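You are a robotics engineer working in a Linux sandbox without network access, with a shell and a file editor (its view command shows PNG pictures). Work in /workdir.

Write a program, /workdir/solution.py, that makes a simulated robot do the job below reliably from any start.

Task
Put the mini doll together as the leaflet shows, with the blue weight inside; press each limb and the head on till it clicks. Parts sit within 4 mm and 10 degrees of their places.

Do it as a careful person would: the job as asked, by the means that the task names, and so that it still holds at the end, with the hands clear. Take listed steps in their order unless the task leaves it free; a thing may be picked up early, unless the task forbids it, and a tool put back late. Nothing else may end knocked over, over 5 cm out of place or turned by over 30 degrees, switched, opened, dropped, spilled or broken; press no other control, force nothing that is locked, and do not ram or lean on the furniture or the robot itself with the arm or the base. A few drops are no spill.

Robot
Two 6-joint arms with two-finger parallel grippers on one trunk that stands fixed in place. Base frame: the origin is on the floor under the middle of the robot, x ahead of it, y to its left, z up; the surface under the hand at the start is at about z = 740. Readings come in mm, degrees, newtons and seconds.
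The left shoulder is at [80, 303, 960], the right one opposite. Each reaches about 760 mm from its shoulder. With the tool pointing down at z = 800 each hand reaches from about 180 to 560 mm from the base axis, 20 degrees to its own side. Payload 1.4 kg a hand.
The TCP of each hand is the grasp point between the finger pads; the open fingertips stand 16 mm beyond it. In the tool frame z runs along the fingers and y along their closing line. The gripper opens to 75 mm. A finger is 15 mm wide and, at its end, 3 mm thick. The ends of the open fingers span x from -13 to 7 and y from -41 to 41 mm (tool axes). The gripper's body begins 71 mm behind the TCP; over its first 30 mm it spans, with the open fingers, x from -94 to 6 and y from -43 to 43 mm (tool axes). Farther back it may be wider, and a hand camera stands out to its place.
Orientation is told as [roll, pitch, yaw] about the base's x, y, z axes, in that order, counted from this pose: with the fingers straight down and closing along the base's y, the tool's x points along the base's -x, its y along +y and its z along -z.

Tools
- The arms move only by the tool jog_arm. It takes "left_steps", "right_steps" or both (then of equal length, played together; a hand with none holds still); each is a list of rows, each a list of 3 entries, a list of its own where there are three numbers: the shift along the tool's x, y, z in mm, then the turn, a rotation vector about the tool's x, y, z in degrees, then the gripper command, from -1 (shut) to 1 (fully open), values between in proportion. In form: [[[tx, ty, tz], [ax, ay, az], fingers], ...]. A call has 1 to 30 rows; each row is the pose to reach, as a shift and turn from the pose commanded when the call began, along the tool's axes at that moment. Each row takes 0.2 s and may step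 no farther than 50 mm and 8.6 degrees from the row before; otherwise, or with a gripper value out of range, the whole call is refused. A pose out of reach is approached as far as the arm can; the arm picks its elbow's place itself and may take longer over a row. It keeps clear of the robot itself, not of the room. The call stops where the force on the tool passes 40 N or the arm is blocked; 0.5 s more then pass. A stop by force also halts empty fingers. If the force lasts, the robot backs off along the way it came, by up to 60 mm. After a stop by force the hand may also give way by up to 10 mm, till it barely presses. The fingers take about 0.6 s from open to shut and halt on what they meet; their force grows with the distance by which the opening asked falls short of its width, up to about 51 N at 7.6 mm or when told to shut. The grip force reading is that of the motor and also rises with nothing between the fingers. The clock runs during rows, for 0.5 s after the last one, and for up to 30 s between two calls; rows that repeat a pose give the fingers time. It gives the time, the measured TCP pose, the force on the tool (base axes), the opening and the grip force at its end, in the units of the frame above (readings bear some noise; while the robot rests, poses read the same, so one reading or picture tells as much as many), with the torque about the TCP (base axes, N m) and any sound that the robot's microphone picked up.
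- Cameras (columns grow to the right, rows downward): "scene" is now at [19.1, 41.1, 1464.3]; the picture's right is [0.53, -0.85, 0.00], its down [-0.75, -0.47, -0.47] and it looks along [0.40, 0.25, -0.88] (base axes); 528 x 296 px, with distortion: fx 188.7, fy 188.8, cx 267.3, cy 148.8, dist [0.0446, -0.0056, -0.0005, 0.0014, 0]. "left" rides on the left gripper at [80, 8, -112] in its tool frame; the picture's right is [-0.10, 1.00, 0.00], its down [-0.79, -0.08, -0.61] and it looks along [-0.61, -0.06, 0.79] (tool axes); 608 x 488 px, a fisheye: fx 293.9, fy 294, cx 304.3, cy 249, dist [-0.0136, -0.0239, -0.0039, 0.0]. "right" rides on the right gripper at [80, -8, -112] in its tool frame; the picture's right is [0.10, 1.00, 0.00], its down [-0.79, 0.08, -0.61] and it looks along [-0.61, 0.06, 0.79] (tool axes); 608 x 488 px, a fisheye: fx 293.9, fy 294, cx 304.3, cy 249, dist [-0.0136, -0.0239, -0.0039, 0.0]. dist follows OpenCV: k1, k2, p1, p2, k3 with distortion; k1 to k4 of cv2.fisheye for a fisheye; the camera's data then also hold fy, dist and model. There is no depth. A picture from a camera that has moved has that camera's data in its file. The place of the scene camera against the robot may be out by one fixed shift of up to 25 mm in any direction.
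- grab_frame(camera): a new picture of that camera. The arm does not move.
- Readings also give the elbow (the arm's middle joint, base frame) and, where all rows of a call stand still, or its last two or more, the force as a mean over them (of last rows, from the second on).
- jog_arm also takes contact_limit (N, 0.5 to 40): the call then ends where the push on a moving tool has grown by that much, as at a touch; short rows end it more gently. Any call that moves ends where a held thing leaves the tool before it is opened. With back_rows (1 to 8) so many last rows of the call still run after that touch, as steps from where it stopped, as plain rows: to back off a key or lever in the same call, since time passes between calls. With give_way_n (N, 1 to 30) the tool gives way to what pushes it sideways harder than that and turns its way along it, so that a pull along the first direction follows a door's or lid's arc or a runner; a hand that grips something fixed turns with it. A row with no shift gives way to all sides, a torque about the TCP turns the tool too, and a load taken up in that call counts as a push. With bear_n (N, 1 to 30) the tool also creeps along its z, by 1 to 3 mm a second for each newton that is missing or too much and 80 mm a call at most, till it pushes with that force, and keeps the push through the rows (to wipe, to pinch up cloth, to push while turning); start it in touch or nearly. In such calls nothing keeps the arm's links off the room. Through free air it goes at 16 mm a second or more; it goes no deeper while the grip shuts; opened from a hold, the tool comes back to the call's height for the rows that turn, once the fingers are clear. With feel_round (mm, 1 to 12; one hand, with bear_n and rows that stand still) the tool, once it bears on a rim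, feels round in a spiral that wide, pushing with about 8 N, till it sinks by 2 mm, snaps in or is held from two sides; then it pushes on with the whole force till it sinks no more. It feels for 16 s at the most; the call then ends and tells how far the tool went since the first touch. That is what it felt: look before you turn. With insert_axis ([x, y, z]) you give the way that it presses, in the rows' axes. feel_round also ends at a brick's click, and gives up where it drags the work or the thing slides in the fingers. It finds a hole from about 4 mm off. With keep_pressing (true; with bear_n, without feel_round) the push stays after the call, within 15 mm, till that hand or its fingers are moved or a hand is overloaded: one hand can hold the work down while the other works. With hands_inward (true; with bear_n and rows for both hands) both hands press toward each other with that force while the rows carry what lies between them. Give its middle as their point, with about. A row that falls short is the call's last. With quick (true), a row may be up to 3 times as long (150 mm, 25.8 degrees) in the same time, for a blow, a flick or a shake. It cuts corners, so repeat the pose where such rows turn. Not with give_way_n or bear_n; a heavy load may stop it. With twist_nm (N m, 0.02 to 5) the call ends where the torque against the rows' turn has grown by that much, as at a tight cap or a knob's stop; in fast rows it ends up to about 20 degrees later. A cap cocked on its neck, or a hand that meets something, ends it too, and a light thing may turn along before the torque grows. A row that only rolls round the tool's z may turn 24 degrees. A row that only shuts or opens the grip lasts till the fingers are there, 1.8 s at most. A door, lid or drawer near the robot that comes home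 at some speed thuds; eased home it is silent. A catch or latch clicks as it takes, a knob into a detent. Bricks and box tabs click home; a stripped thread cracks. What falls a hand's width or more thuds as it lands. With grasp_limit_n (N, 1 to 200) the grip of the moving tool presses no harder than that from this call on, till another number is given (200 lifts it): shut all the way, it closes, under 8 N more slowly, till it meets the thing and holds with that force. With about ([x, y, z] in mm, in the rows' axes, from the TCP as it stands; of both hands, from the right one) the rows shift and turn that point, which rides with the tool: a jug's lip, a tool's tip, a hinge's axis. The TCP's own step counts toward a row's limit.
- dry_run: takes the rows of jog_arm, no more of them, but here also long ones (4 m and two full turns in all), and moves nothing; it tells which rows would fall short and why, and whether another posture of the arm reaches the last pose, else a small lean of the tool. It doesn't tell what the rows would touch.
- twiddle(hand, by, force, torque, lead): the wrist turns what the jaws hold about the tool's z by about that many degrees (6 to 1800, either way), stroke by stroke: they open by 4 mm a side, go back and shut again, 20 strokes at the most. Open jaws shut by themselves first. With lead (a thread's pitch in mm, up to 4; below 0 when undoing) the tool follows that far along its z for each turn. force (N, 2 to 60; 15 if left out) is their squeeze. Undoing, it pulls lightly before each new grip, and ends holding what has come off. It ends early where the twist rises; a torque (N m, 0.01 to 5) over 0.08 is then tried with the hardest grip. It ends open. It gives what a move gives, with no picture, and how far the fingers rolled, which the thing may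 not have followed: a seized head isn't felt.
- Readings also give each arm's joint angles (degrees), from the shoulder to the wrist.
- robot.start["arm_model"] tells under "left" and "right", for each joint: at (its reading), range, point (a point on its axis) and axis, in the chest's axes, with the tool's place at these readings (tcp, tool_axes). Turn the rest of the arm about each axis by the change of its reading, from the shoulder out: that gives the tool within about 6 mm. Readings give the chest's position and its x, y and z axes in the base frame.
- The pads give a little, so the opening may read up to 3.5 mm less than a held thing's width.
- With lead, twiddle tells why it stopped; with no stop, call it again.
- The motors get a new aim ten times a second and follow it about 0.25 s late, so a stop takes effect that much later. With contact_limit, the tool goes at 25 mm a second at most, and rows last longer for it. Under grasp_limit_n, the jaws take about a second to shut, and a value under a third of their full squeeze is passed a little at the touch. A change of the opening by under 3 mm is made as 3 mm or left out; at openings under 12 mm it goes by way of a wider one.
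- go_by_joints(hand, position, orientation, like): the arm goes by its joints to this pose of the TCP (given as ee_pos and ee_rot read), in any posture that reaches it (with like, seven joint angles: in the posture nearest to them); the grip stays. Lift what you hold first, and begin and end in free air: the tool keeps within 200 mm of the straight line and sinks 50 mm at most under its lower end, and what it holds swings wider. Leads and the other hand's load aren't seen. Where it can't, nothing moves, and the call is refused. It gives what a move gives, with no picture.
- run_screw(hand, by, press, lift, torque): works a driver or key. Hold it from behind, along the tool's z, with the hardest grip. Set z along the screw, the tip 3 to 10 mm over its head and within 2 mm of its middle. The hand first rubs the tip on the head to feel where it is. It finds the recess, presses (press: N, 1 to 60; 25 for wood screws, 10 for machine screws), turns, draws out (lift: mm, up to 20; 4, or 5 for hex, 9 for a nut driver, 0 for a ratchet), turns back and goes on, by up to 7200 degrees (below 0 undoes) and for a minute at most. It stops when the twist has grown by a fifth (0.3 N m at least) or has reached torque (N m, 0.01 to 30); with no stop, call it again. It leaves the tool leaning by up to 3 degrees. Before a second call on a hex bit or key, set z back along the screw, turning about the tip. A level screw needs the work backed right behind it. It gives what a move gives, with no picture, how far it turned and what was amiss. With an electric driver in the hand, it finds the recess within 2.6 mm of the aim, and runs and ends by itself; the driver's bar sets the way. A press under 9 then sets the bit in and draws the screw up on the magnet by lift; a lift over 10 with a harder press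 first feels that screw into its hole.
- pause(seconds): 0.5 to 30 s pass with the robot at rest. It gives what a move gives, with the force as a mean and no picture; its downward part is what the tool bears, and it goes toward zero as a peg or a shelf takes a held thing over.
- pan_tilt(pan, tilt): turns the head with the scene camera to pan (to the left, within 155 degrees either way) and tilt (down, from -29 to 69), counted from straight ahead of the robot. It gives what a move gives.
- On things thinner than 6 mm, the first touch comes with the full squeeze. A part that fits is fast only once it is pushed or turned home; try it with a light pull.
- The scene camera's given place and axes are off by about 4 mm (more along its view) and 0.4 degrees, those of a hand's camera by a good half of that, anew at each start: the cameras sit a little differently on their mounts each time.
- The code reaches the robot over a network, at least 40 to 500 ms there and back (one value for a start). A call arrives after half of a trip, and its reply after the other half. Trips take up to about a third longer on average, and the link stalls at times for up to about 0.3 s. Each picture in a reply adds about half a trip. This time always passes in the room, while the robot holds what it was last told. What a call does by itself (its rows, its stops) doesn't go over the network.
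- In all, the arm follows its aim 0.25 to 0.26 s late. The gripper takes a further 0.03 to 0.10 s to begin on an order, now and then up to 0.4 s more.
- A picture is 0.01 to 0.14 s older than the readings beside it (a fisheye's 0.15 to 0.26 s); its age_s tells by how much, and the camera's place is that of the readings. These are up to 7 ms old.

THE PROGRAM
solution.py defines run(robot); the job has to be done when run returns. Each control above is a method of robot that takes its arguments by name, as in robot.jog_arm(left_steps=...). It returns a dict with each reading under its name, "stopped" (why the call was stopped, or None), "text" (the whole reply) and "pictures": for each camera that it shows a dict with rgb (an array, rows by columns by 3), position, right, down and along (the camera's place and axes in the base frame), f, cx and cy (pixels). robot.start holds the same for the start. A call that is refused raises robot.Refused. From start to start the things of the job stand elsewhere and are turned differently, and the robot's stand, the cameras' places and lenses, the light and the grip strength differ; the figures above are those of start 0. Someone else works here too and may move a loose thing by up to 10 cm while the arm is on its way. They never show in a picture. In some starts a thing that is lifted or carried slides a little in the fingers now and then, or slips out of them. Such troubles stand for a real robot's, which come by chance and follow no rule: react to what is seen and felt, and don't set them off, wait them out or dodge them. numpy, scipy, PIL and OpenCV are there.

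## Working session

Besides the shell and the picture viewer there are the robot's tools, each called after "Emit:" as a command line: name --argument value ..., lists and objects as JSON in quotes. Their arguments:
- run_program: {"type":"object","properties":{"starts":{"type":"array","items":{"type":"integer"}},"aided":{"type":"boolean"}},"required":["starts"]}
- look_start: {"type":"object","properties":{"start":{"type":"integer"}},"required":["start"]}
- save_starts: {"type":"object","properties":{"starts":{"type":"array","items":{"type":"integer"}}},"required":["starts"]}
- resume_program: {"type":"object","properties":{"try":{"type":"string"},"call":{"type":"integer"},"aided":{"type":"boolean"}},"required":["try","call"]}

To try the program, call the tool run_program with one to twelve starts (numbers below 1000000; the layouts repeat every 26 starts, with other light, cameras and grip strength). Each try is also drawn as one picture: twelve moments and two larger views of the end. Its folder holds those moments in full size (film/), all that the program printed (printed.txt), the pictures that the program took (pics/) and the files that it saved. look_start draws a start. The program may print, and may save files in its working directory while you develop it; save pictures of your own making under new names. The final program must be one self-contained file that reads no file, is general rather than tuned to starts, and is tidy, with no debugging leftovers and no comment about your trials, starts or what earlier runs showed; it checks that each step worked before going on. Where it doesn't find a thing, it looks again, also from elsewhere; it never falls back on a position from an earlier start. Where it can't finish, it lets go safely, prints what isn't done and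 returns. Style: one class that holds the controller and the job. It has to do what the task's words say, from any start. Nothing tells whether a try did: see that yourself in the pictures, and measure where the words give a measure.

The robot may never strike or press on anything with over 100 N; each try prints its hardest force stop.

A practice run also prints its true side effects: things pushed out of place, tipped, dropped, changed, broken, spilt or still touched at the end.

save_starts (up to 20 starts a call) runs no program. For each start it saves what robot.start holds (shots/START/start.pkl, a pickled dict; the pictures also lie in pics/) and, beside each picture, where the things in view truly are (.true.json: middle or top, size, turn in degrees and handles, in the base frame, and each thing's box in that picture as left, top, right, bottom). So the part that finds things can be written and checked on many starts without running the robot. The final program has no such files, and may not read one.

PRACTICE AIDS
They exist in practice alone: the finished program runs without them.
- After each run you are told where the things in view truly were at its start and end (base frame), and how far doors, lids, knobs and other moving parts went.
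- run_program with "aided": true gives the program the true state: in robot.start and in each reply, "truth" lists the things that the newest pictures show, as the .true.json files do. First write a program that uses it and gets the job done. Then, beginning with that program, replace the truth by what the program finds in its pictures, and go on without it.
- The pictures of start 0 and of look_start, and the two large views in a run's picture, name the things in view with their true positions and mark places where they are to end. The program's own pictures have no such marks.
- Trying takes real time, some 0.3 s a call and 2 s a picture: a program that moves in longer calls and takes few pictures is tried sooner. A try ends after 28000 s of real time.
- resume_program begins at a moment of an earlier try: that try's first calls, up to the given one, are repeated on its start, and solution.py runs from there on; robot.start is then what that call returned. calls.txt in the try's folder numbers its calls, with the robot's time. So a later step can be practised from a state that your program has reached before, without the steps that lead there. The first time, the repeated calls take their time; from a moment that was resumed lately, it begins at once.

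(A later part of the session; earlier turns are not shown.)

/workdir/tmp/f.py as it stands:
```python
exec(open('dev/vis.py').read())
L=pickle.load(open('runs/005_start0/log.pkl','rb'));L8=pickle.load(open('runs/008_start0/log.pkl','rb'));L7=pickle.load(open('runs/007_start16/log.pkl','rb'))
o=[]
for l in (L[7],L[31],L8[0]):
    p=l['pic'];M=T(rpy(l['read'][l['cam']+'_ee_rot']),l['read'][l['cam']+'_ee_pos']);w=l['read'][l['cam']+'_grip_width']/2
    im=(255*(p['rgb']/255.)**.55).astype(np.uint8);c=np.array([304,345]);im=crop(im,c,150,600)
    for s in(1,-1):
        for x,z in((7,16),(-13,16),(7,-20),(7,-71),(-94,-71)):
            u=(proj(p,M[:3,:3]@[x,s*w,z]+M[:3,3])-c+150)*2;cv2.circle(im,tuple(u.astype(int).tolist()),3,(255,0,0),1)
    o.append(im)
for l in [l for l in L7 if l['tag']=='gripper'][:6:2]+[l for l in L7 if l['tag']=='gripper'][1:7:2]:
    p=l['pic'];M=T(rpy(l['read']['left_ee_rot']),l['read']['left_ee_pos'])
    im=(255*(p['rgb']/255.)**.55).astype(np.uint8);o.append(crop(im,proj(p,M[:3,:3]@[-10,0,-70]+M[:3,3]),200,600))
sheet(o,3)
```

```bash
cd /workdir; cat src/c_vision.py
```

```text
# -------------------------------------------------------------------- vision

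FOCAL = 294.0      # misfits are counted in pixels of a hand camera


def soft(x):
    return 1 / (1 + np.exp(-np.clip(x, -30, 30)))


def table_colour(rgb):
    """Median colour of the green table top, or None where too little of it shows."""
    small = cv2.blur(rgb, (5, 5))[::3, ::3].astype(float)
    green = (small[..., 1] > 1.05 * small[..., [0, 2]].max(2)) & (small[..., 1] > 50)
    if green.sum() < 500:
        return None
    return np.median(small[green] / small[green][:, 1:2], 0) * np.median(small[green][:, 1])


def camera_pose(picture):
    z = unit(picture["along"])
    x = unit(np.cross(picture["down"], z))
    pose = shift(picture["position"])
    pose[:3, :3] = np.c_[x, np.cross(z, x), z]
    return pose


def make_view(picture, table):
    """Lens data and, for each colour of the parts, how much each pixel looks like it."""
    view = Record(focal=np.array([picture["f"], picture["fy"]]), centre=np.array([picture["cx"], picture["cy"]]),
                  lens=picture["dist"], fisheye=picture["model"] == "fisheye", rgb=picture["rgb"])
    image = (picture["rgb"] * (np.array([0.84, 1, 0.84]) * table[1] / table)).astype(np.float32)
    r, g, b = cv2.split(image)
    view.tone = cv2.merge([0.12 * (r + g + b), r - g, 0.5 * (g - b)])
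    r, g, b = cv2.split(cv2.GaussianBlur(image, (0, 0), 0.7))
    red, blue = np.log((r + 4) / (g + 4)), np.log((b + 4) / (g + 4))
    light = (r + g + b) / np.float32(2.68 * table[1])
    skin = soft((red - 0.27) / 0.04) * soft((-blue - 0.14) / 0.05)
    grey = soft((0.2 - red) / 0.04) * soft((red + 0.095) / 0.02) * soft((blue + 0.28) / 0.05)
    view.like = {
        SKIN: skin,
        HAIR: np.maximum(skin, soft((red - 0.1) / 0.05) * soft((1 - light) / 0.1) * soft((-blue - 0.05) / 0.05)),
        WHITE: grey * soft((light - 0.45) / 0.08) * soft((0.12 - blue) / 0.04),
        BLUE: soft((blue - 0.03) / 0.035) * soft((-red - 0.14) / 0.04),
        TEAL: soft((-red - 0.3) / 0.035) * soft((blue + 0.2) / 0.04) * soft((0.1 - blue) / 0.04),
        HOLE: np.clip(0.3 - 0.9 * np.log(light + 0.02), 0, 3) * soft((red - 0.1) / 0.05)}
    view.green = (soft((-red - 0.06) / 0.025) * soft((-blue - 0.04) / 0.03) * soft((red + 0.36) / 0.03)
                  * soft((light - 0.13) / 0.03))
    view.pink = soft((red - 0.27) / 0.04) * soft((blue + 0.08) / 0.03)
    view.dark = grey * soft((0.62 - light) / 0.06)
    view.black = grey * soft((0.42 - light) / 0.05)
    return view


def project(view, p):
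    """Pixels of points in the camera frame."""
    k, xy, z = view.lens, p[..., :2], p[..., 2:]
    if view.fisheye:
        r = norm(xy)[..., None] + 1e-9
        t = np.arctan2(r, z)
        xy = xy / r * np.where(t < 1.45, t * np.polyval([*k[3::-1], 1], t * t), 9)
    else:
        xy = np.clip(xy / np.maximum(z, 1e-3), -3, 3)
        x, y = xy[..., :1], xy[..., 1:]
        r2 = x * x + y * y
        xy = xy * np.polyval([k[4], k[1], k[0], 1], r2) + np.concatenate(
            [2 * k[2] * x * y + k[3] * (r2 + 2 * x * x), k[2] * (r2 + 2 * y * y) + 2 * k[3] * x * y], -1)
    return view.centre + view.focal * xy


def in_picture(view, uv, border=1):
    inside = ((uv > border) & (uv < np.array(view.green.shape[::-1]) - 1 - border)).all(-1)
    return inside & (norm(uv - view.centre) < 301 - border) if view.fisheye else inside


def sample(image, uv):
    if uv.ndim == 2:
        return sample(image, uv[:, None])[:, 0]
    uv = uv.astype(np.float32)
    return cv2.remap(image, uv[..., 0], uv[..., 1], cv2.INTER_LINEAR)


def cast_on_model(model, pose, rays):
    """Distance and colour of what the camera's rays first hit of a part."""
    eye, rays = inverse(pose)[:3, 3], rays @ pose[:3, :3]
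    distance, colour = np.full(len(rays), np.inf), np.zeros(len(rays), np.uint8)
    middle = rays @ (model.middle - eye)
    near = np.flatnonzero(norm(model.middle - eye) ** 2 - middle ** 2 < model.radius ** 2)
    if len(near):
        t = middle[near, None] + np.arange(-model.radius, model.radius, 1.2)
        index = ((eye - model.corner + t[..., None] * rays[near, None]) / VOXEL).astype(int)
        index = np.clip(index, 0, np.array(model.voxels.shape) - 1)
        hits = model.voxels[index[..., 0], index[..., 1], index[..., 2]] * (t > 0)
        first = np.arange(len(near)), (hits > 0).argmax(1)
        colour[near] = hits[first]
        distance[near] = np.where(hits[first] > 0, t[first], np.inf)
    return distance, colour


def cast_on_hulls(hulls, rays):
    """Distance at which the camera's rays first enter one of these convex bodies."""
    distance = np.full(len(rays), np.inf)
    for planes in hulls:
        slope = rays @ planes[:, :3].T + 1e-12
        t = -planes[:, 3] / slope
        enter, leave = np.where(slope < 0, t, -np.inf).max(1), np.where(slope > 0, t, np.inf).min(1)
        distance = np.where((enter < leave) & (enter > 0), np.minimum(distance, enter), distance)
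    return distance


def outline(view, model, pose, around):
    """The points of a part's outline and markings that should show at this pose."""
    sight = model.point - inverse(pose)[:3, 3]
    facing1, facing2 = (sight * model.normal1).sum(1), (sight * model.normal2).sum(1)
    marking = (model.colour1 != model.colour2) & (facing1 < 0) & (facing2 < 0)
    k = np.flatnonzero(((facing1 * facing2 < 0) | marking) & (model.length > 0.15))
    facing1, facing2, marking, sight = facing1[k], facing2[k], marking[k], unit(sight[k])
    colour1, colour2, across = model.colour1[k], model.colour2[k], model.across[k]

    tangent = unit(np.cross(across, model.normal1[k] + model.normal2[k]))
    sideways = np.cross(tangent, sight)
    sideways *= np.sign((sideways * across).sum(1) * np.where((colour1 == WHITE) | (colour2 == HOLE), -1, 1))[:, None]
    outward = np.abs(facing2)[:, None] * model.normal1[k] + np.abs(facing1)[:, None] * model.normal2[k]
    outward = unit(np.where(marking[:, None], sideways, outward))
    hole = (colour1 == HOLE) | (colour2 == HOLE)
    colour = np.where(marking, np.where(hole, HOLE, SKIN), np.where(facing1 < 0, colour1, colour2))
    length = model.length[k] * np.abs((tangent * np.cross(outward, sight)).sum(1))

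    point, outward = apply(pose, model.point[k]), outward @ pose[:3, :3].T
    depth, rays = norm(point), unit(point + 1.3 * outward)
    distance, behind = np.full(len(k), np.inf), np.zeros(len(k), int)
    for other, place in [(model, pose)] + around.parts:
        d, c = cast_on_model(other, place, rays)
        behind, distance = np.where(d < distance, c, behind), np.minimum(distance, d)
    alike = (behind == colour) | (np.isin(behind, (SKIN, HAIR, HOLE)) & np.isin(colour, (SKIN, HAIR)))
    swap = (colour == WHITE) & (behind == SKIN)
    colour, behind = np.where(swap, SKIN, colour), np.where(swap, WHITE, behind)
    outward[swap] *= -1
    frontal = -np.maximum(facing1, facing2) / depth > 0.25
    shows = np.where(marking, (distance > depth - 5) & ((behind == WHITE) | hole) & frontal,
                     (distance > depth - 1.5) & ~alike)
    shows &= (cast_on_hulls(around.hulls, rays) > depth) & in_picture(view, project(view, point), 6)
    by_hand = cast_on_hulls([planes - [0, 0, 0, 5] for planes in around.hulls], rays[shows]) < depth[shows] + 40
    return Record(local=model.point[k][shows], point=point[shows], outward=outward[shows], colour=colour[shows],
                  behind=behind[shows], length=np.minimum(length * FOCAL / depth, 4)[shows], by_hand=by_hand)


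def find_edges(view, line, reach):
    """Seeks the edge within so many pixels of each outline point; notes its plane and how sure it is."""
    sight = unit(line.point)
    steps = np.arange(-reach - 5, reach + 5.01, 0.5)
    uv = project(view, sight[:, None] + steps[:, None] * line.outward[:, None] / FOCAL)
    like = np.zeros(uv.shape[:2], np.float32)
    for colour in np.unique(line.colour):
        like[line.colour == colour] = sample(view.like[colour], uv[line.colour == colour])
    tone, inside = sample(view.tone, uv), in_picture(view, uv)
    rows, j = np.arange(len(sight)), np.arange(8, len(steps) - 8)

    def mean(values, first, last):
        return sum(values[:, j + t] for t in range(first, last + 1)) / (last - first + 1)

    change = mean(tone, -4, -2) - mean(tone, 2, 4)
    within = mean(like, -6, -3)
    score = np.maximum(np.clip(within - mean(like, 3, 6), 0, 1) * norm(change) / (norm(change) + 10),
                       np.clip(within, 0, 1) * 0.5 * soft((norm(change) - 9) / 2)) * inside[:, j - 8] * inside[:, j + 8]
    best = (score * np.exp(-0.5 * (steps[j] / (reach + 1)) ** 2)).argmax(1)
    slope = np.einsum("ijk,ik->ij", tone[:, :-2] - tone[:, 2:], unit(change[rows, best]))
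    window = j[best, None] + np.arange(-3, 4)
    window = window[rows, slope[rows[:, None], window - 1].argmax(1), None] + np.arange(-3, 4)
    slope = slope[rows[:, None], window - 1]
    slope = np.clip(slope - 0.4 * slope.max(1, keepdims=True), 0, None) + 1e-9
    line.offset = (slope * steps[window]).sum(1) / slope.sum(1)
    line.plane = line.outward - line.offset[:, None] / FOCAL * sight
    finger = np.where((line.behind == WHITE)[:, None], sample(view.black, uv), sample(view.dark, uv))
    line.clear = 1 - line.by_hand * mean(finger, 3, 8)[rows, best]
    line.sure = np.clip((score[rows, best] * line.clear - 0.15) / 0.3, 0, 1)


def fit_part(view, model, expected, spread, around, start=None, reaches=(8, 5, 3, 2, 2)):
    """Pose in the camera frame at which a part's outline lies on the picture's edges.

    Twists are taken about the part's middle. Besides the pose, the result holds what
    the picture alone says there (information, gradient) and the share that matches.
    """
    pose = expected if start is None else start
    prior = np.linalg.inv(spread)
    anchor = apply(expected, model.middle)
    for reach in reaches:
        line = outline(view, model, pose, around)
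        if len(line.point) < 8:
            return Record(pose=pose, match=0.0, shown=0.0, matched=0.0, oddness=0.0)
        find_edges(view, line, reach)
        scale = max(0.4, reach / 4)
        for power in (1, 1.5, 1.5, None):
            point, middle = apply(pose, line.local), apply(pose, model.middle)
            slope = FOCAL / norm(point)[:, None] * line.plane
            misfit = (slope * point).sum(1)
            slope = np.c_[slope, np.cross(point - middle, slope) * RAD]
            weight = line.sure * line.length / (1 + (misfit / scale) ** 2) ** (power or 1.5) / (6 * scale ** 2)
            information, gradient = slope.T @ (slope * weight[:, None]), slope.T @ (weight * misfit)
            away = twist_about(anchor, pose @ inverse(expected))
            if power:
                pose = about(middle, -np.linalg.solve(information + prior, gradient + prior @ away)) @ pose
    shown = (line.length * np.maximum(line.clear, 0.3)).sum()
    matched = (line.sure * line.length * np.exp(-(misfit / 1.5) ** 2)).sum()
    return Record(pose=pose, information=information, gradient=gradient, shown=shown, matched=matched,
                  match=matched / (shown + 1e-9), oddness=away @ prior @ away)
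```

```bash
cd /workdir; cat src/d_core.py
```

```text
# ------------------------------------------------------------------- the job

KINDS = ("torso", "head", "weight", "leg", "leg", "left arm", "right arm", "soother")
STATES = 36 + 6 * len(KINDS)
SLACK = np.array([1.3] * 3 + [0.35] * 3)       # what joint offsets leave unexplained of a hand's pose
REST = {kind: np.eye(4) for kind in KINDS}     # how a part lies on the table
REST["leg"] = shift(0, 0, 13.6)
for _name, _s in SIDE.items():
    REST[_name + " arm"] = shift(0, 0, 12.4) @ turn(1, 3.5) @ turn(0, 3.4 * _s)
SCATTER = np.array([0.08, 0.15, 0.25, 0.25, 0.12, 0.1])    # of a joint's rest after a small move
JOINT_SETS = [np.flatnonzero(k >> np.arange(6) & 1) for k in range(1, 64)]


class DollMaker:
    """Keeps one Kalman estimate of the arms' errors and the parts' poses, and works by it."""

    def __init__(self, robot):
        self.robot = robot
        self.models = build_models()
        self.covariance = np.zeros((STATES, STATES))
        self.parts = [Record(kind=kind, model=self.models[kind], slot=slice(36 + 6 * i, 42 + 6 * i), pose=None,
                             parent=None, fit=None, index=i) for i, kind in enumerate(KINDS)]
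        self.torso, self.head, self.weight = self.parts[:3]
        self.soother = self.parts[-1]
        self.hands = [Record(name=name, slot=slice(18 * i, 18 * i + 18), q=None, offsets=np.zeros(6),
                             slack=np.eye(4), asked=OPEN, bias=np.zeros(6), band=DEAD_BAND.copy(),
                             table=None, index=i) for i, name in enumerate(SIDE)]
        self.note(robot.start)
        for hand in self.hands:
            hand.command = forward(hand.name, hand.q)
            hand.mount = inverse(hand.command) @ camera_pose(robot.start["pictures"][hand.name])
            self.covariance[hand.slot, hand.slot] = np.diag(
                np.r_[[1.4] * 3, [2.8] * 3, SLACK, [1.6] * 3, [0.25] * 3] ** 2)

    def other(self, hand):
        return self.hands[1 - hand.index]

    # -------------------------------------------------------------- estimate

    def note(self, reply):
        """Takes in the readings of a reply; the farther an arm went, the less is known of its slack."""
        for hand in self.hands:
            if hand.name + "_ee_pos" not in reply:
                continue
            roll, pitch, yaw = reply[hand.name + "_ee_rot"]
            q = backward(hand.name, shift(reply[hand.name + "_ee_pos"])
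                         @ turn(2, yaw) @ turn(1, pitch) @ turn(0, roll) @ DOWN)
            if hand.q is not None:
                kept = np.exp(-norm(q - hand.q) / 120)
                k = np.arange(6, 12) + hand.slot.start
                hand.slack = pose_of(kept * twist_of(hand.slack))
                self.covariance[k] *= kept
                self.covariance[:, k] *= kept
                self.covariance[k, k] += (1 - kept ** 2) * SLACK ** 2
            hand.q = q
            hand.opening = reply[hand.name + "_grip_width"]
            hand.force = np.array(reply[hand.name + "_contact_force"])
        return reply

    def locate(self, thing, camera=False):
        """Pose of a hand, its camera or a part, and how it moves with the estimate."""
        if thing is None:
            return np.eye(4), np.zeros((6, STATES))
        if hasattr(thing, "kind"):
            pose, moves = self.locate(thing.parent)
            pose = pose @ thing.pose
            moves[:, thing.slot] += adjoint(pose)
            return pose, moves
        tool, moves = self.where(thing), np.zeros((6, STATES))
        pose = tool @ thing.mount if camera else tool
        moves[:, thing.slot] = np.hstack([joint_twists(thing.name, thing.q + thing.offsets),
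                                          adjoint(tool), adjoint(pose) * camera])
        return pose, moves

    def where(self, thing):
        if thing is None:
            return np.eye(4)
        if hasattr(thing, "kind"):
            return self.where(thing.parent) @ thing.pose
        return forward(thing.name, thing.q + thing.offsets) @ thing.slack

    def update(self, moves, information, gradient):
        """Kalman step for a measure that depends on the estimate by moves; gives the measure's change."""
        cross = self.covariance @ moves.T
        gain = cross @ np.linalg.inv(np.eye(len(moves)) + information @ moves @ cross)
        step = -gain @ gradient
        self.covariance -= gain @ information @ cross.T
        self.covariance = (self.covariance + self.covariance.T) / 2
        for hand in self.hands:
            offsets, slack, mount = step[hand.slot].reshape(3, 6)
            hand.offsets = hand.offsets + offsets
            hand.slack, hand.mount = hand.slack @ pose_of(slack), hand.mount @ pose_of(mount)
        for part in self.known():
            part.pose = part.pose @ pose_of(step[part.slot])
        return moves @ step

    def known(self):
        return [part for part in self.parts if part.pose is not None]

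    def loosen(self, part, mm, degrees):
        """The part may have moved by about so much (numbers or triples in its own axes)."""
        lever = adjoint(shift(part.model.middle))
        spread = np.r_[np.broadcast_to(mm, 3), np.broadcast_to(degrees, 3)]
        self.covariance[part.slot, part.slot] += lever @ np.diag(spread ** 2.0) @ lever.T

    def assume(self, part, parent, pose, mm, degrees):
        """Starts the estimate of a part anew."""
        part.parent, part.pose = parent, pose
        self.covariance[part.slot] = self.covariance[:, part.slot] = 0
        self.loosen(part, mm, degrees)

    def hand_over(self, part, parent):
        """From now on the part rides with this hand or part, or with none."""
        (pose, moves), (base, base_moves) = self.locate(part), self.locate(parent)
        change = np.eye(STATES)
        change[part.slot] = adjoint(inverse(pose)) @ (moves - base_moves)
        self.covariance = change @ self.covariance @ change.T
        part.parent, part.pose = parent, inverse(base) @ pose

    def put_on_table(self, part):
        """Tells the estimate that the part rests on the table."""
        for _ in range(2):
            pose, moves = self.locate(part)
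            foot = pose @ inverse(REST[part.kind])
            misfit = np.array([foot[2, 3] - TABLE, -foot[1, 2] / RAD, foot[0, 2] / RAD])
            information = np.diag(1 / np.array([0.4, *[2.0 if part.kind[-3:] in ("leg", "arm") else 0.4] * 2]) ** 2)
            self.update((adjoint(shift(-foot[:3, 3])) @ moves)[2:5], information, information @ misfit)

    # --------------------------------------------------------------- looking

    def snapshot(self, hand):
        picture = self.note(self.robot.grab_frame(camera=hand.name))["pictures"][hand.name]
        colour = table_colour(picture["rgb"])
        if colour is not None:
            hand.table = colour if hand.table is None else 0.6 * hand.table + 0.4 * colour
        view = make_view(picture, hand.table if hand.table is not None else np.array([100, 120, 100.0]))
        view.hand = hand
        return view

    def surroundings(self, view, part):
        """The other parts and the hands, in the frame of this view's camera."""
        to_camera = inverse(self.where(view.hand) @ view.hand.mount)
        return Record(parts=[(p.model, to_camera @ self.where(p)) for p in self.known() if p is not part],
                      hulls=[planes @ inverse(to_camera @ self.where(hand)) for hand in self.hands
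                             for planes in hand_hulls(hand.opening)])

    def expectation(self, view, part):
        """Pose of the part in the camera frame, and how its twist about its middle moves with the estimate."""
        (camera, camera_moves), (pose, moves) = self.locate(view.hand, camera=True), self.locate(part)
        seen = inverse(camera) @ pose
        return seen, adjoint(inverse(camera @ shift(apply(seen, part.model.middle)))) @ (moves - camera_moves)

    def match(self, view, part, tries=1):
        """Best fit of the part around where it is expected; several starts where that is unsure."""
        expected, moves = self.expectation(view, part)
        middle = apply(expected, part.model.middle)
        spread = moves @ self.covariance @ moves.T + np.diag([0.3] * 3 + [0.5] * 3) ** 2
        wobble = np.sqrt(np.trace(spread[:3, :3]) + np.trace(spread[3:, 3:]) * (0.6 * part.model.radius * RAD) ** 2)
        reach = np.clip(1.5 * wobble * FOCAL / norm(middle), 5, 30)
        reaches = [r for r in (30, 20, 13, 8, 5, 3, 2, 2) if r <= reach]
        around = self.surroundings(view, part)
        random = np.random.default_rng(0)
        best = None
        for k in range(max(tries, int(reach / 5))):
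            start = about(middle, random.multivariate_normal(np.zeros(6), spread) * (k > 0)) @ expected
            fit = fit_part(view, part.model, expected, spread, around, start, reaches)
            fit.merit = fit.match * min(1, fit.shown / 40) - 0.004 * fit.oddness
            if best is None or fit.merit > best.merit:
                best = fit
            if best.match > 0.85 and best.shown > 60 and best.oddness < 20:
                break
        return best

    def absorb(self, view, part, fit):
        """Updates the estimate with a fit, allowing for what is wrong in models and lenses."""
        expected, moves = self.expectation(view, part)
        middle = apply(fit.pose, part.model.middle)
        doubt = np.diag([0.1] * 3 + [0.3] * 3) ** 2
        doubt[:3, :3] += 0.004 ** 2 * np.outer(middle, middle)
        damping = np.linalg.inv(np.eye(6) + fit.information @ doubt)
        information, away = damping @ fit.information, twist_about(middle, expected @ inverse(fit.pose))
        away += self.update(moves, information, damping @ fit.gradient + information @ away)
        part.pose = (inverse(self.where(part.parent)) @ self.where(view.hand) @ view.hand.mount
                     @ about(middle, away) @ fit.pose)

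    def look(self, hand, *wanted):
        """Takes a picture and refines every part in it; tells whether the wanted parts are as expected."""
        view = self.snapshot(hand)
        to_camera = inverse(self.where(hand) @ hand.mount)
        middles = {p.index: apply(to_camera @ self.where(p), p.model.middle) for p in self.known()}
        for part in sorted(self.known(), key=lambda p: norm(middles[p.index]) / p.model.radius):
            part.fit, needed = None, any(part is p for p in wanted)
            middle = middles[part.index]
            if needed or (norm(middle) < 420 and in_picture(view, project(view, middle), 10)):
                part.fit = self.match(view, part, 3 if needed else 1)
                part.fit.good = part.fit.match > 0.48 and part.fit.matched > 25 and part.fit.oddness < 45
                if part.fit.good:
                    self.absorb(view, part, part.fit)
        self.view = view
        return all(part.fit.good for part in wanted)

    # ---------------------------------------------------------------- moving

    def joints_for(self, hand, tool):
        """The readings at which the tool truly has this pose."""
        return backward(hand.name, tool @ inverse(hand.slack)) - hand.offsets

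    def play(self, plans, **options):
        """Commands rows of joint angles, given as (hand, rows); False where the robot stopped by itself."""
        count = max(len(rows) for _, rows in plans)
        paths = [np.vstack([backward(hand.name, hand.command), rows] + [rows[-1:]] * (count - len(rows)))
                 for hand, rows in plans]
        while True:
            poses = [forward(hand.name, path) for (hand, _), path in zip(plans, paths)]
            steps = np.array([[twist_of(m) for m in inverse(p[:-1]) @ p[1:]] for p in poses])
            long = np.flatnonzero(((norm(steps[..., :3]) > 46) | (norm(steps[..., 3:]) > 8)).any(0))
            if not len(long):
                break
            paths = [np.insert(path, long + 1, (path[long] + path[long + 1]) / 2, 0) for path in paths]
        self.sounds = ""
        for first in range(1, len(paths[0]), 30):
            steps = {}
            for (hand, _), path in zip(plans, poses):
                twists = [twist_of(m) for m in inverse(hand.command) @ path[first:first + 30]]
                steps[hand.name + "_steps"] = [[t[:3].tolist(), t[3:].tolist(), float(2 * hand.asked / OPEN - 1)]
                                               for t in twists]
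                hand.command = path[first:first + 30][-1]
            reply = self.note(self.robot.jog_arm(**steps, **options))
            self.sounds += reply["text"]
            if reply["stopped"]:
                for hand, _ in plans:
                    hand.command = forward(hand.name, hand.q)
                return False
        return True

    def follow(self, hand, path, learn=True, extra=0.0):
        """Moves along a path of readings, leading each joint by its friction; in free air, learns the lag."""
        moving = np.diff(np.vstack([hand.q, path]), axis=0)
        way = np.where(np.abs(moving) > 0.01, np.sign(moving), 0)
        band = hand.band + [0, 0.5 * abs(np.sin(path[-1, 1] * RAD)), 0, 0, 0, 0]
        rows = path + hand.bias + way * (band + extra)
        done = self.play([(hand, np.vstack([rows, rows[-1:], rows[-1:]]))])
        if done and learn:
            short = np.clip(path[-1] - hand.q, -0.5, 0.5) * np.abs(way[-1])
            hand.bias = np.clip(hand.bias + 0.15 * short, -0.6, 0.6)
            hand.band = np.clip(hand.band + 0.08 * way[-1] * short, 0.1, 1.0)
        return done

    def slide(self, hand, *goals, step=12.0, learn=True):
        """Moves the tool in straight lines through these poses."""
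        poses = [self.where(hand)]
        for goal in goals:
            way = twist_of(inverse(poses[-1]) @ goal)
            poses += list(between(poses[-1], goal, int(max(norm(way[:3]), 3 * norm(way[3:])) / step) + 1))
        return self.follow(hand, self.joints_for(hand, np.array(poses[1:])), learn)

    def settle(self, hand, goal, within, point=(0, 0, 0), loose=None, tries=14):
        """Nudges the tool till this point of it is within so much of the goal, less strictly along loose."""
        weights = np.diag([1, 1, 1, 0.35, 0.35, 0.35])
        if loose is not None:
            weights[:3, :3] -= 0.6 * np.outer(loose, loose)
        extra, last = np.zeros(6), np.zeros(6)
        for _ in range(tries):
            tool = self.where(hand)
            centre = apply(tool, point)
            miss = weights @ twist_about(centre, goal @ inverse(tool))
            if norm(miss) < within:
                return True
            moves = weights @ adjoint(shift(-centre)) @ joint_twists(hand.name, hand.q + hand.offsets)
            scatter = (norm(moves.T) * SCATTER) ** 2
            best = np.inf
            for used in JOINT_SETS:
                trial = np.zeros(6)
                trial[used] = np.linalg.lstsq(moves[:, used], miss, rcond=1e-3)[0]
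                cost = norm(miss - moves @ trial) ** 2 + 0.25 * scatter[used].sum()
                if cost < best:
                    best, step = cost, trial
            before, extra = hand.q, extra * (step * last > 0)
            if not self.follow(hand, before + step * np.array([[0.3], [0.7], [1]]), False, extra - 0.1):
                break
            last = step
            extra = np.clip(extra + np.sign(step) * (before + step - hand.q), -0.2, 0.6)
        return False

    def anchor(self, hand, q):
        """Goes to these readings by joints, which also makes the commanded pose known exactly."""
        tool = forward(hand.name, q)
        r = tool @ DOWN
        angles = np.array([np.arctan2(r[2, 1], r[2, 2]), -np.arcsin(r[2, 0]), np.arctan2(r[1, 0], r[0, 0])]) / RAD
        self.note(self.robot.go_by_joints(hand=hand.name, position=tool[:3, 3].tolist(),
                                          orientation=angles.tolist(), like=np.insert(q, 2, 0).tolist()))
        hand.command, hand.bias = tool, np.zeros(6)

    def set_grip(self, hand, opening, **options):
        hand.asked = opening
        return self.play([(hand, np.array([backward(hand.name, hand.command)] * 4))], **options)

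    def loaded(self, hand, q, force, point):
        """Command at which the soft arm, standing at q, puts this force on a point."""
        moves = adjoint(shift(-point)) @ joint_twists(hand.name, q + hand.offsets)
        return q + hand.bias + moves[:3].T @ force / RAD / 1000 / STIFFNESS
```

```bash
cd /workdir; cat src/x_dev.py; for f in e9 e12 e13; do echo "### $f"; cat src/$f.py; done; cat dev/off.py dev/show.py
```

```text
import pickle, time, os
np.set_printoptions(precision=2, suppress=True, linewidth=190)


def true_pose(t):
    c = np.array(t['centre'], float); n = t['name'].split()[-1]
    if n in ('torso', 'head'):
        return n, shift(c[0], c[1], TABLE) @ turn(2, t['yaw'] - 90) @ shift(-2.2 * (n == 'head'), 0, 0)
    if n == 'leg':
        return n, shift(c[0], c[1], TABLE) @ turn(2, t['yaw'] + 173.3) @ shift(-40, 0, 0) @ REST[n]
    if n == 'arm':
        n, s = ('left arm', 1) if t['tilt'] == 94 else ('right arm', -1)
        return n, shift(c[0], c[1], TABLE) @ turn(2, t['yaw'] + 90 * s) @ shift(-22.5, 20 * s, 0) @ REST[n]
    return n, shift(c[0], c[1], TABLE)


class Counting:
    def __init__(s, robot):
        s.r = robot; s.start = robot.start; s.Refused = robot.Refused; s.n = 0; s.last = robot.start; s.truth = robot.start.get('truth')
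    def __getattr__(s, k):
        def f(**kw):
            s.n += 1; s.last = getattr(s.r, k)(**kw)
            if s.last.get('truth'): s.truth = s.last['truth']
            if s.last.get('stopped'): print('#%d STOPPED' % s.n, s.last['stopped'])
            extra = [l for l in s.last['text'].split('\n') if not l.startswith(('left', 'right', 'clock', 'chest', 'head pan', 'stops so far', 'stopped in'))]
            if extra and k != 'grab_frame': print('#%d' % s.n, k, extra)
            return s.last
        return f


class Trial(DollMaker):
    quiet = False
    def __init__(s, robot):
        os.makedirs('dbg', exist_ok=True)
        if 'BLOB' in globals():
            s.robot = Counting(robot); s.models = build_models(); s.load(BLOB)
        else: super().__init__(Counting(robot))
    def say(s, *a): print('#%d' % s.robot.n, *a)
    def state(s):
        return pickle.dumps({k: v for k, v in s.__dict__.items() if k not in ('robot', 'models', 'view')}, 4)
    def dump(s, name):
        for p in s.parts: p.model = None
        open('dbg/%s.pkl' % name, 'wb').write(pickle.dumps((s.robot.n, s.state())))
        for p in s.parts: p.model = s.models[p.kind]
    def load(s, blob):
        s.robot.n, st = pickle.loads(blob); s.__dict__.update(pickle.loads(st))
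        for p in s.parts: p.model = s.models[p.kind]
    def snapshot(s, hand):
        v = super().snapshot(hand); s.dump('%04d' % s.robot.n)
        pickle.dump(dict(s.robot.last['pictures'][hand.name], rgb=cv2.imencode('.png', v.rgb)[1], hand=hand.name), open('dbg/%04d.pic' % s.robot.n, 'wb'))
        return v
    def draw(s, view):
        k = 2; im = cv2.resize((255 * (view.rgb / 255.) ** .7).astype(np.uint8), None, fx=k, fy=k, interpolation=cv2.INTER_CUBIC)
        for p in s.known():
            l = outline(view, p.model, s.expectation(view, p)[0], s.surroundings(view, p))
            if len(l.point) < 3: continue
            find_edges(view, l, 3)
            for uv, q, o in zip(project(view, l.point), l.sure, l.offset):
                cv2.circle(im, tuple(np.round(uv * k + .5).astype(int).tolist()), 1, (80, 80, 255) if q < .3 else (0, 255, 0) if abs(o) < 1 else (255, 0, 0), -1)
        cv2.imwrite('dbg/%04d_%s.jpg' % (s.robot.n, view.hand.name), im[..., ::-1])
    def look(s, hand, *wanted, **kw):
        r = super().look(hand, *wanted, **kw); s.draw(s.view)
        s.say('look', hand.name, r, ' '.join('%s%s:%.2f/%d/%d' % ('' if p.fit.good else '!', p.kind.replace(' ', '')[:5], p.fit.match, p.fit.shown, p.fit.oddness) for p in s.known() if p.fit and p.fit.shown > 15))
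        return r
    def settle(s, hand, goal, within=0.6, point=(0, 0, 0), *a, **kw):
        n = s.robot.n; r = super().settle(hand, goal, within, point, *a, **kw)
        if not s.quiet or not r: s.say('settle', hand.name, r, s.robot.n - n, twist_about(apply(s.where(hand), point), goal @ inverse(s.where(hand))), 'bias', hand.bias, 'band', hand.band)
        return r
    def follow(s, hand, path, learn=True, extra=0.):
        q0, c0 = hand.q.copy(), backward(hand.name, hand.command); r = super().follow(hand, path, learn, extra)
        with open('dbg/follow.txt', 'a') as f: print(s.robot.n, hand.index, int(learn), len(path), *np.r_[q0, c0, path[-1], backward(hand.name, hand.command), hand.q].round(3), file=f)
        return r
    def from_truth(s, things):
        for t in things:
            k, P = true_pose(t)
            for p in s.parts:
                if p.kind == k and (p.pose is None or norm(p.pose[:3, 3] - P[:3, 3]) < 20):
                    if p.pose is None: s.assume(p, None, P, 2, 3); s.put_on_table(p)
                    break
### e9


def run(robot):
    s = Trial(robot); L, R = s.hands
    s.from_truth(robot.start['truth'])
    home = {h.name: backward(h.name, tool_pose((330, 300 * SIDE[h.name], 980), 15, -25 * SIDE[h.name])) for h in s.hands}
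    def jm(h, q):
        n = int(np.abs(q - h.q).max() / 6) + 1; s.follow(h, np.linspace(h.q, q, n + 1)[1:])
    for h in s.hands: s.anchor(h, home[h.name])
    for h in s.hands:
        g = SIDE[h.name]
        for p, t, a in (((400, 180 * g, 930), 10, -25 * g), ((440, 60 * g, 900), 20, -35 * g)):
            jm(h, s.joints_for(h, tool_pose(p, t, a))); s.snapshot(h); s.from_truth(s.robot.truth); s.look(h)
        jm(h, home[h.name])
    def up(M, d): return shift(0, 0, d) @ M
    def see(h, part):
        if s.look(h, part): return True
        c = [(norm(P[:3, 3] - s.where(part)[:3, 3]), P) for k, P in map(true_pose, s.robot.truth) if k == part.kind and all(norm(P[:3, 3] - s.where(o)[:3, 3]) > 15 for o in s.known() if o is not part)]
        if not c: raise RuntimeError('lost')
        d, P = min(c, key=lambda x: x[0]); print('moved', d); s.assume(part, None, P, 2, 3); s.put_on_table(part); return False
    def pick(h, part, G, opening=OPEN):
        h.asked = opening
        for _ in range(3):
            jm(h, s.joints_for(h, up(s.where(part) @ G, 100)))
            if not see(h, part): continue
            s.slide(h, up(s.where(part) @ G, 30))
            if see(h, part): break
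            s.slide(h, up(s.where(h), 70))
        s.slide(h, s.where(part) @ G, step=6); s.look(h, part); s.settle(h, s.where(part) @ G, 1)
        s.set_grip(h, 0); s.hand_over(part, h); s.loosen(part, 1.5, 4); s.look(h, part)
        s.say('gripped', part.kind, h.opening, twist_of(G @ part.pose))
    torso = s.torso
    G = tool_pose((0, 0, 48), 30, -22.25 + 90)
    print(s.joints_for(L, s.where(torso) @ G))
    pick(L, torso, G); s.slide(L, up(s.where(L), 50))
    site = shift(490, -30, TABLE) @ turn(2, 215 + 22.25)
    M = site @ inverse(torso.pose); print(s.joints_for(L, M))
    jm(L, s.joints_for(L, up(M, 50))); s.slide(L, up(M, 6)); s.look(L, torso); M = site @ inverse(torso.pose); s.settle(L, up(M, 4), 1); s.slide(L, up(M, -2), learn=False)
    qL = L.q.copy(); base = s.where(torso)[:3, 3]
    s.play([(L, np.array([s.loaded(L, qL, -UP * x, base) for x in (1, 2, 3, 4, 5, 6, 6)]))]); s.loosen(torso, .5, 1); s.put_on_table(torso); s.look(L, torso)
    s.say('torso at', twist_of(s.where(torso)), L.force, L.q - qL); qL = L.q.copy()
    leg = min(s.parts[3:5], key=lambda p: p.pose[1, 3])
    pick(R, leg, tool_pose((53, 0, 5.5), 48, 180), 50); s.slide(R, up(s.where(R), 60)); s.look(R, leg); s.say('in hand', twist_of(leg.pose))
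    def limb_goal(d, z=0): return s.where(torso) @ HIP[-1] @ shift(d, 0, z) @ inverse(leg.pose)
    def rel(): return twist_of(inverse(s.where(torso) @ HIP[-1]) @ s.where(leg))
    def both(): s.look(R, torso, leg); s.look(L, torso, leg); s.say('seen', rel())
    jm(R, s.joints_for(R, limb_goal(60, 50))); both()
    s.slide(R, limb_goal(22, 25)); both()
    s.slide(R, limb_goal(14, 2), step=5); both()
    tip = leg.pose[:3, 3]; seat = s.where(torso) @ HIP[-1]; ax = -seat[:3, 0]; pt = seat[:3, 3]
    s.settle(R, limb_goal(9.5, .3), .7, tip, ax); both()
    s.dump('ready')
    for d in (7, 5):
        s.slide(R, limb_goal(d), step=1, learn=False); s.say('d', d, rel(), R.force)
    both(); qR = s.joints_for(R, limb_goal(3)); f0 = 0
    def push(fs): return s.play([(R, np.array([s.loaded(R, qR, ax * x, pt) for x in fs])), (L, np.array([s.loaded(L, qL, -ax * x, pt) + s.loaded(L, qL, -UP * (6 + .2 * x), base) - qL - L.bias for x in fs]))])
    click = False
    for f in (1, 2, 3, 5, 7, 9, 11):
        ok = push(np.r_[np.linspace(f0, f, 5)[1:], f]); f0 = f; click = 'click' in s.sounds
        s.say('f', f, rel(), R.force, L.force, 'dqL', L.q - qL, 'dqR', R.q - qR)
        if f in (3, 7, 11) or click: s.loosen(leg, .5, 1); s.loosen(torso, .5, 1); both()
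        if not ok or click: break
    for f in (14, 17, 20, 24):
        if not ok or click or rel()[0] > 6: break
        ok = push(np.r_[np.linspace(f0, f, 5)[1:], f, f, np.linspace(f, f0, 5)[1:], f0]); click = 'click' in s.sounds
        s.say('f', f, rel(), R.force, L.force, 'dqL', L.q - qL, 'dqR', R.q - qR); s.loosen(leg, .5, 1); s.loosen(torso, .5, 1); both()
    if ok: push(np.linspace(f0, 0, 10))
    both()
    s.set_grip(R, 45); s.hand_over(leg, torso); s.loosen(leg, 1, 3); both()
    s.slide(R, up(s.where(R), 80)); both()
    s.play([(L, np.linspace(backward('left', L.command), qL, 6))])
    s.slide(L, up(s.where(L), 20)); s.loosen(leg, 1, 3); both(); s.slide(L, up(s.where(L), -20))
    s.set_grip(L, OPEN); s.hand_over(torso, None); s.slide(L, up(s.where(L), 80)); s.loosen(torso, 1, 2); both()
    print([t for t in s.robot.truth if t['name'][-3:] in ('leg', 'rso')]); s.dump('end')
### e12


def run(robot):
    s = Trial(robot); L, R = s.hands; torso = s.torso
    leg = [p for p in s.parts if p.parent is torso][0]
    def up(M, d): return shift(0, 0, d) @ M
    def jm(h, q):
        n = int(np.abs(q - h.q).max() / 6) + 1; s.follow(h, np.linspace(h.q, q, n + 1)[1:])
    def rel(): return twist_of(inverse(s.where(torso) @ HIP[-1]) @ s.where(leg))
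    def slacken(k):
        for h in s.hands:
            i = np.arange(6, 12) + h.slot.start; s.covariance[i, i] += (k * SLACK) ** 2
    def see(k=.7): slacken(k); a = rel(); s.look(L, torso, leg); s.look(R, torso, leg); s.say('read', a, 'seen', rel())
    s.slide(L, up(s.where(L), -6), learn=False); s.set_grip(L, OPEN); s.hand_over(torso, None); s.loosen(torso, 1, 2); s.put_on_table(torso); s.look(L, torso)
    s.slide(L, up(s.where(L) @ shift(0, 0, -70), 30)); s.look(L, torso)
    H = tool_pose((0, 0, 42), 55, -22.25 + 45); print(s.joints_for(L, s.where(torso) @ H))
    jm(L, s.joints_for(L, up(s.where(torso) @ H @ shift(0, 0, -80), 40))); s.slide(L, s.where(torso) @ H @ shift(0, 0, -55)); s.look(L, torso)
    s.slide(L, s.where(torso) @ H, step=8); s.look(L, torso); s.settle(L, s.where(torso) @ H, 1)
    s.set_grip(L, 0); s.loosen(torso, 1, 2); s.hand_over(torso, L); s.look(L, torso); s.say('holder', L.opening, twist_of(s.where(torso)))
    G = tool_pose((56, 0, 5.5), 50, 180); s.look(R, leg)
    s.slide(R, up(s.where(leg) @ G, 30)); s.look(R, leg); s.slide(R, s.where(leg) @ G, step=6); s.look(R, leg); s.settle(R, s.where(leg) @ G, 1)
    s.set_grip(R, 0); s.hand_over(leg, R); s.loosen(leg, 1, 2); see(); s.dump('in')
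    seat = s.where(torso) @ HIP[-1]; ax = -seat[:3, 0]; pt = seat[:3, 3]; base = s.where(torso)[:3, 3]
    qL = L.q.copy(); cL = backward('left', L.command); cR = backward('right', R.command); qR = R.q.copy(); f0 = 0
    def push(fs): return s.play([(R, np.array([cR + s.loaded(R, qR, ax * x, pt) - qR - R.bias for x in fs])), (L, np.array([cL + s.loaded(L, qL, -ax * x * .7, pt) + s.loaded(L, qL, -UP * .7 * x, base) - 2 * (qL + L.bias) for x in fs]))])
    def pulse(f): return push(np.r_[np.linspace(f0, f, 7)[1:], f, f, np.linspace(f, f0, 7)[1:], f0])
    for f in (4, 7, 9, 11, 13, 15, 17, 19, 21, 24, 27):
        if f < 10: ok = push(np.r_[np.linspace(f0, f, 5)[1:], f]); f0 = f
        else: ok = pulse(f)
        click = 'click' in s.sounds
        s.say('f', f, R.force, L.force, 'dqL', L.q - qL, 'dqR', R.q - qR); s.loosen(leg, .3, .5); s.loosen(torso, .3, .5); see()
        if not ok or click: break
    if ok: push(np.linspace(f0, 0, 10))
    see(2)
    s.set_grip(R, 45); s.hand_over(leg, torso); s.loosen(leg, 1, 3); see()
    s.slide(R, shift(0, 0, 80) @ s.where(R)); see()
    s.slide(L, shift(0, 0, 30) @ s.where(L)); s.loosen(leg, 1, 3); see(); s.dump('end')
### e13


def run(robot):
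    s = Trial(robot); L, R = s.hands
    def jm(h, q):
        n = int(np.abs(q - h.q).max() / 8) + 1; s.follow(h, np.linspace(h.q, q, n + 1)[1:])
    def at(h, x, y, z, t, a): g = SIDE[h.name]; return backward(h.name, tool_pose((x, y * g, z), t, a * g))
    for h in s.hands:
        s.anchor(h, h.q)
        jm(h, backward(h.name, shift(0, 0, 1030 - s.where(h)[2, 3]) @ s.where(h))) if s.where(h)[2, 3] < 950 else 0
    for h in (R, L): jm(h, at(h, 330, 330, 1030, -10, 10))
    for h in s.hands:
        for p in ((200, 520, 1030, -5, 55), (330, 330, 1030, -10, 10), (330, 100, 1030, -10, -15), (410, 100, 1030, 20, -15), (420, 300, 1030, 20, 0)):
            jm(h, at(h, *p)); s.snapshot(h)
        jm(h, at(h, 300, 360, 1030, 0, 10))
    pickle.dump(robot.grab_frame(camera='scene')['pictures']['scene'], open('dbg/scene.pk', 'wb'))
"""offline access to logged states and pictures"""
import sys,glob,pickle,cv2,numpy as np,os
src=''.join(open(f).read() for f in sorted(glob.glob('/workdir/src/[a-w]_*.py')))+open('/workdir/src/x_dev.py').read()
exec(compile(src,'all','exec'),globals())
_M=None
def blank():
    global _M
    s=Trial.__new__(Trial); s.robot=Record(n=0)
    if _M is None: _M=build_models()
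    s.models=_M; return s
def rundir(run): return glob.glob('/workdir/runs/%s*'%run)[0]
def state(run,name):
    s=blank(); f=glob.glob(rundir(run)+'/**/%s.pkl'%(name if isinstance(name,str) else '%04d'%name),recursive=True)[0]
    s.load(open(f,'rb').read()); return s
def pic(run,n):
    p=pickle.load(open(glob.glob(rundir(run)+'/**/%04d.pic'%n,recursive=True)[0],'rb')); p['rgb']=cv2.imdecode(p['rgb'],1); return p
def both(run,n):
    s=state(run,n); p=pic(run,n); h=s.hands[p['hand']=='right']; v=make_view(p,h.table); v.hand=h; return s,v
def overlay(s,v,fits,k=3,reach=3):
    im=cv2.resize((255*(v.rgb/255.)**.7).astype(np.uint8),None,fx=k,fy=k,interpolation=cv2.INTER_CUBIC); pts=[]
    for p,pose in fits:
        l=outline(v,p.model,pose,s.surroundings(v,p))
        if len(l.point)<3: continue
        find_edges(v,l,reach); uvs=project(v,l.point); pts.append(uvs)
        for uv,q,o in zip(uvs,l.sure,l.offset):
            cv2.circle(im,tuple(np.round(uv*k+(k-1)/2).astype(int).tolist()),1,(80,80,255) if q<.3 else (0,255,0) if abs(o)<1 else (255,0,0),-1)
    if not pts: return cv2.resize(im,(600,600))[...,::-1].copy()
    pts=np.vstack(pts); c=(pts.min(0)+pts.max(0))/2; r=max((pts.max(0)-pts.min(0)).max()/2+12,30)
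    return cv2.resize(cv2.getRectSubPix(im,(int(2*r*k),)*2,tuple((c*k).tolist())),(600,600),interpolation=cv2.INTER_AREA)[...,::-1].copy()
def sheet(ims,names=None,n=3,f='/workdir/tmp/a.png'):
    for im,t in zip(ims,names or []): cv2.putText(im,t,(5,20),0,.6,(0,255,255),2)
    while len(ims)%n: ims.append(ims[0]*0)
    cv2.imwrite(f,np.vstack([np.hstack(ims[i:i+n]) for i in range(0,len(ims),n)]))
import sys,glob,cv2,numpy as np
run=sorted(glob.glob('/workdir/runs/%s*'%sys.argv[1]))[0];ims=[];z=None
for a in sys.argv[2:]:
    if a.startswith('z'): z=[int(x) for x in a[1:].split(',')];continue
    f=sorted(glob.glob(run+'/**/%04d_*.jpg'%int(a),recursive=True))
    if not f: print('no',a);continue
    im=cv2.imread(f[0])
    im=im[z[1]*2-z[2]*2:z[1]*2+z[2]*2,z[0]*2-z[2]*2:z[0]*2+z[2]*2] if z else im[:,120:1096]
    im=cv2.resize(im,(600,600),interpolation=cv2.INTER_AREA);cv2.putText(im,f[0].split('/')[-1][:-4],(5,20),0,.7,(0,255,255),2);ims.append(im)
n=2 if len(ims) in(2,4) else min(3,len(ims))
while len(ims)%n: ims.append(ims[0]*0)
cv2.imwrite('/workdir/tmp/a.png',np.vstack([np.hstack(ims[i:i+n]) for i in range(0,len(ims),n)]))
```

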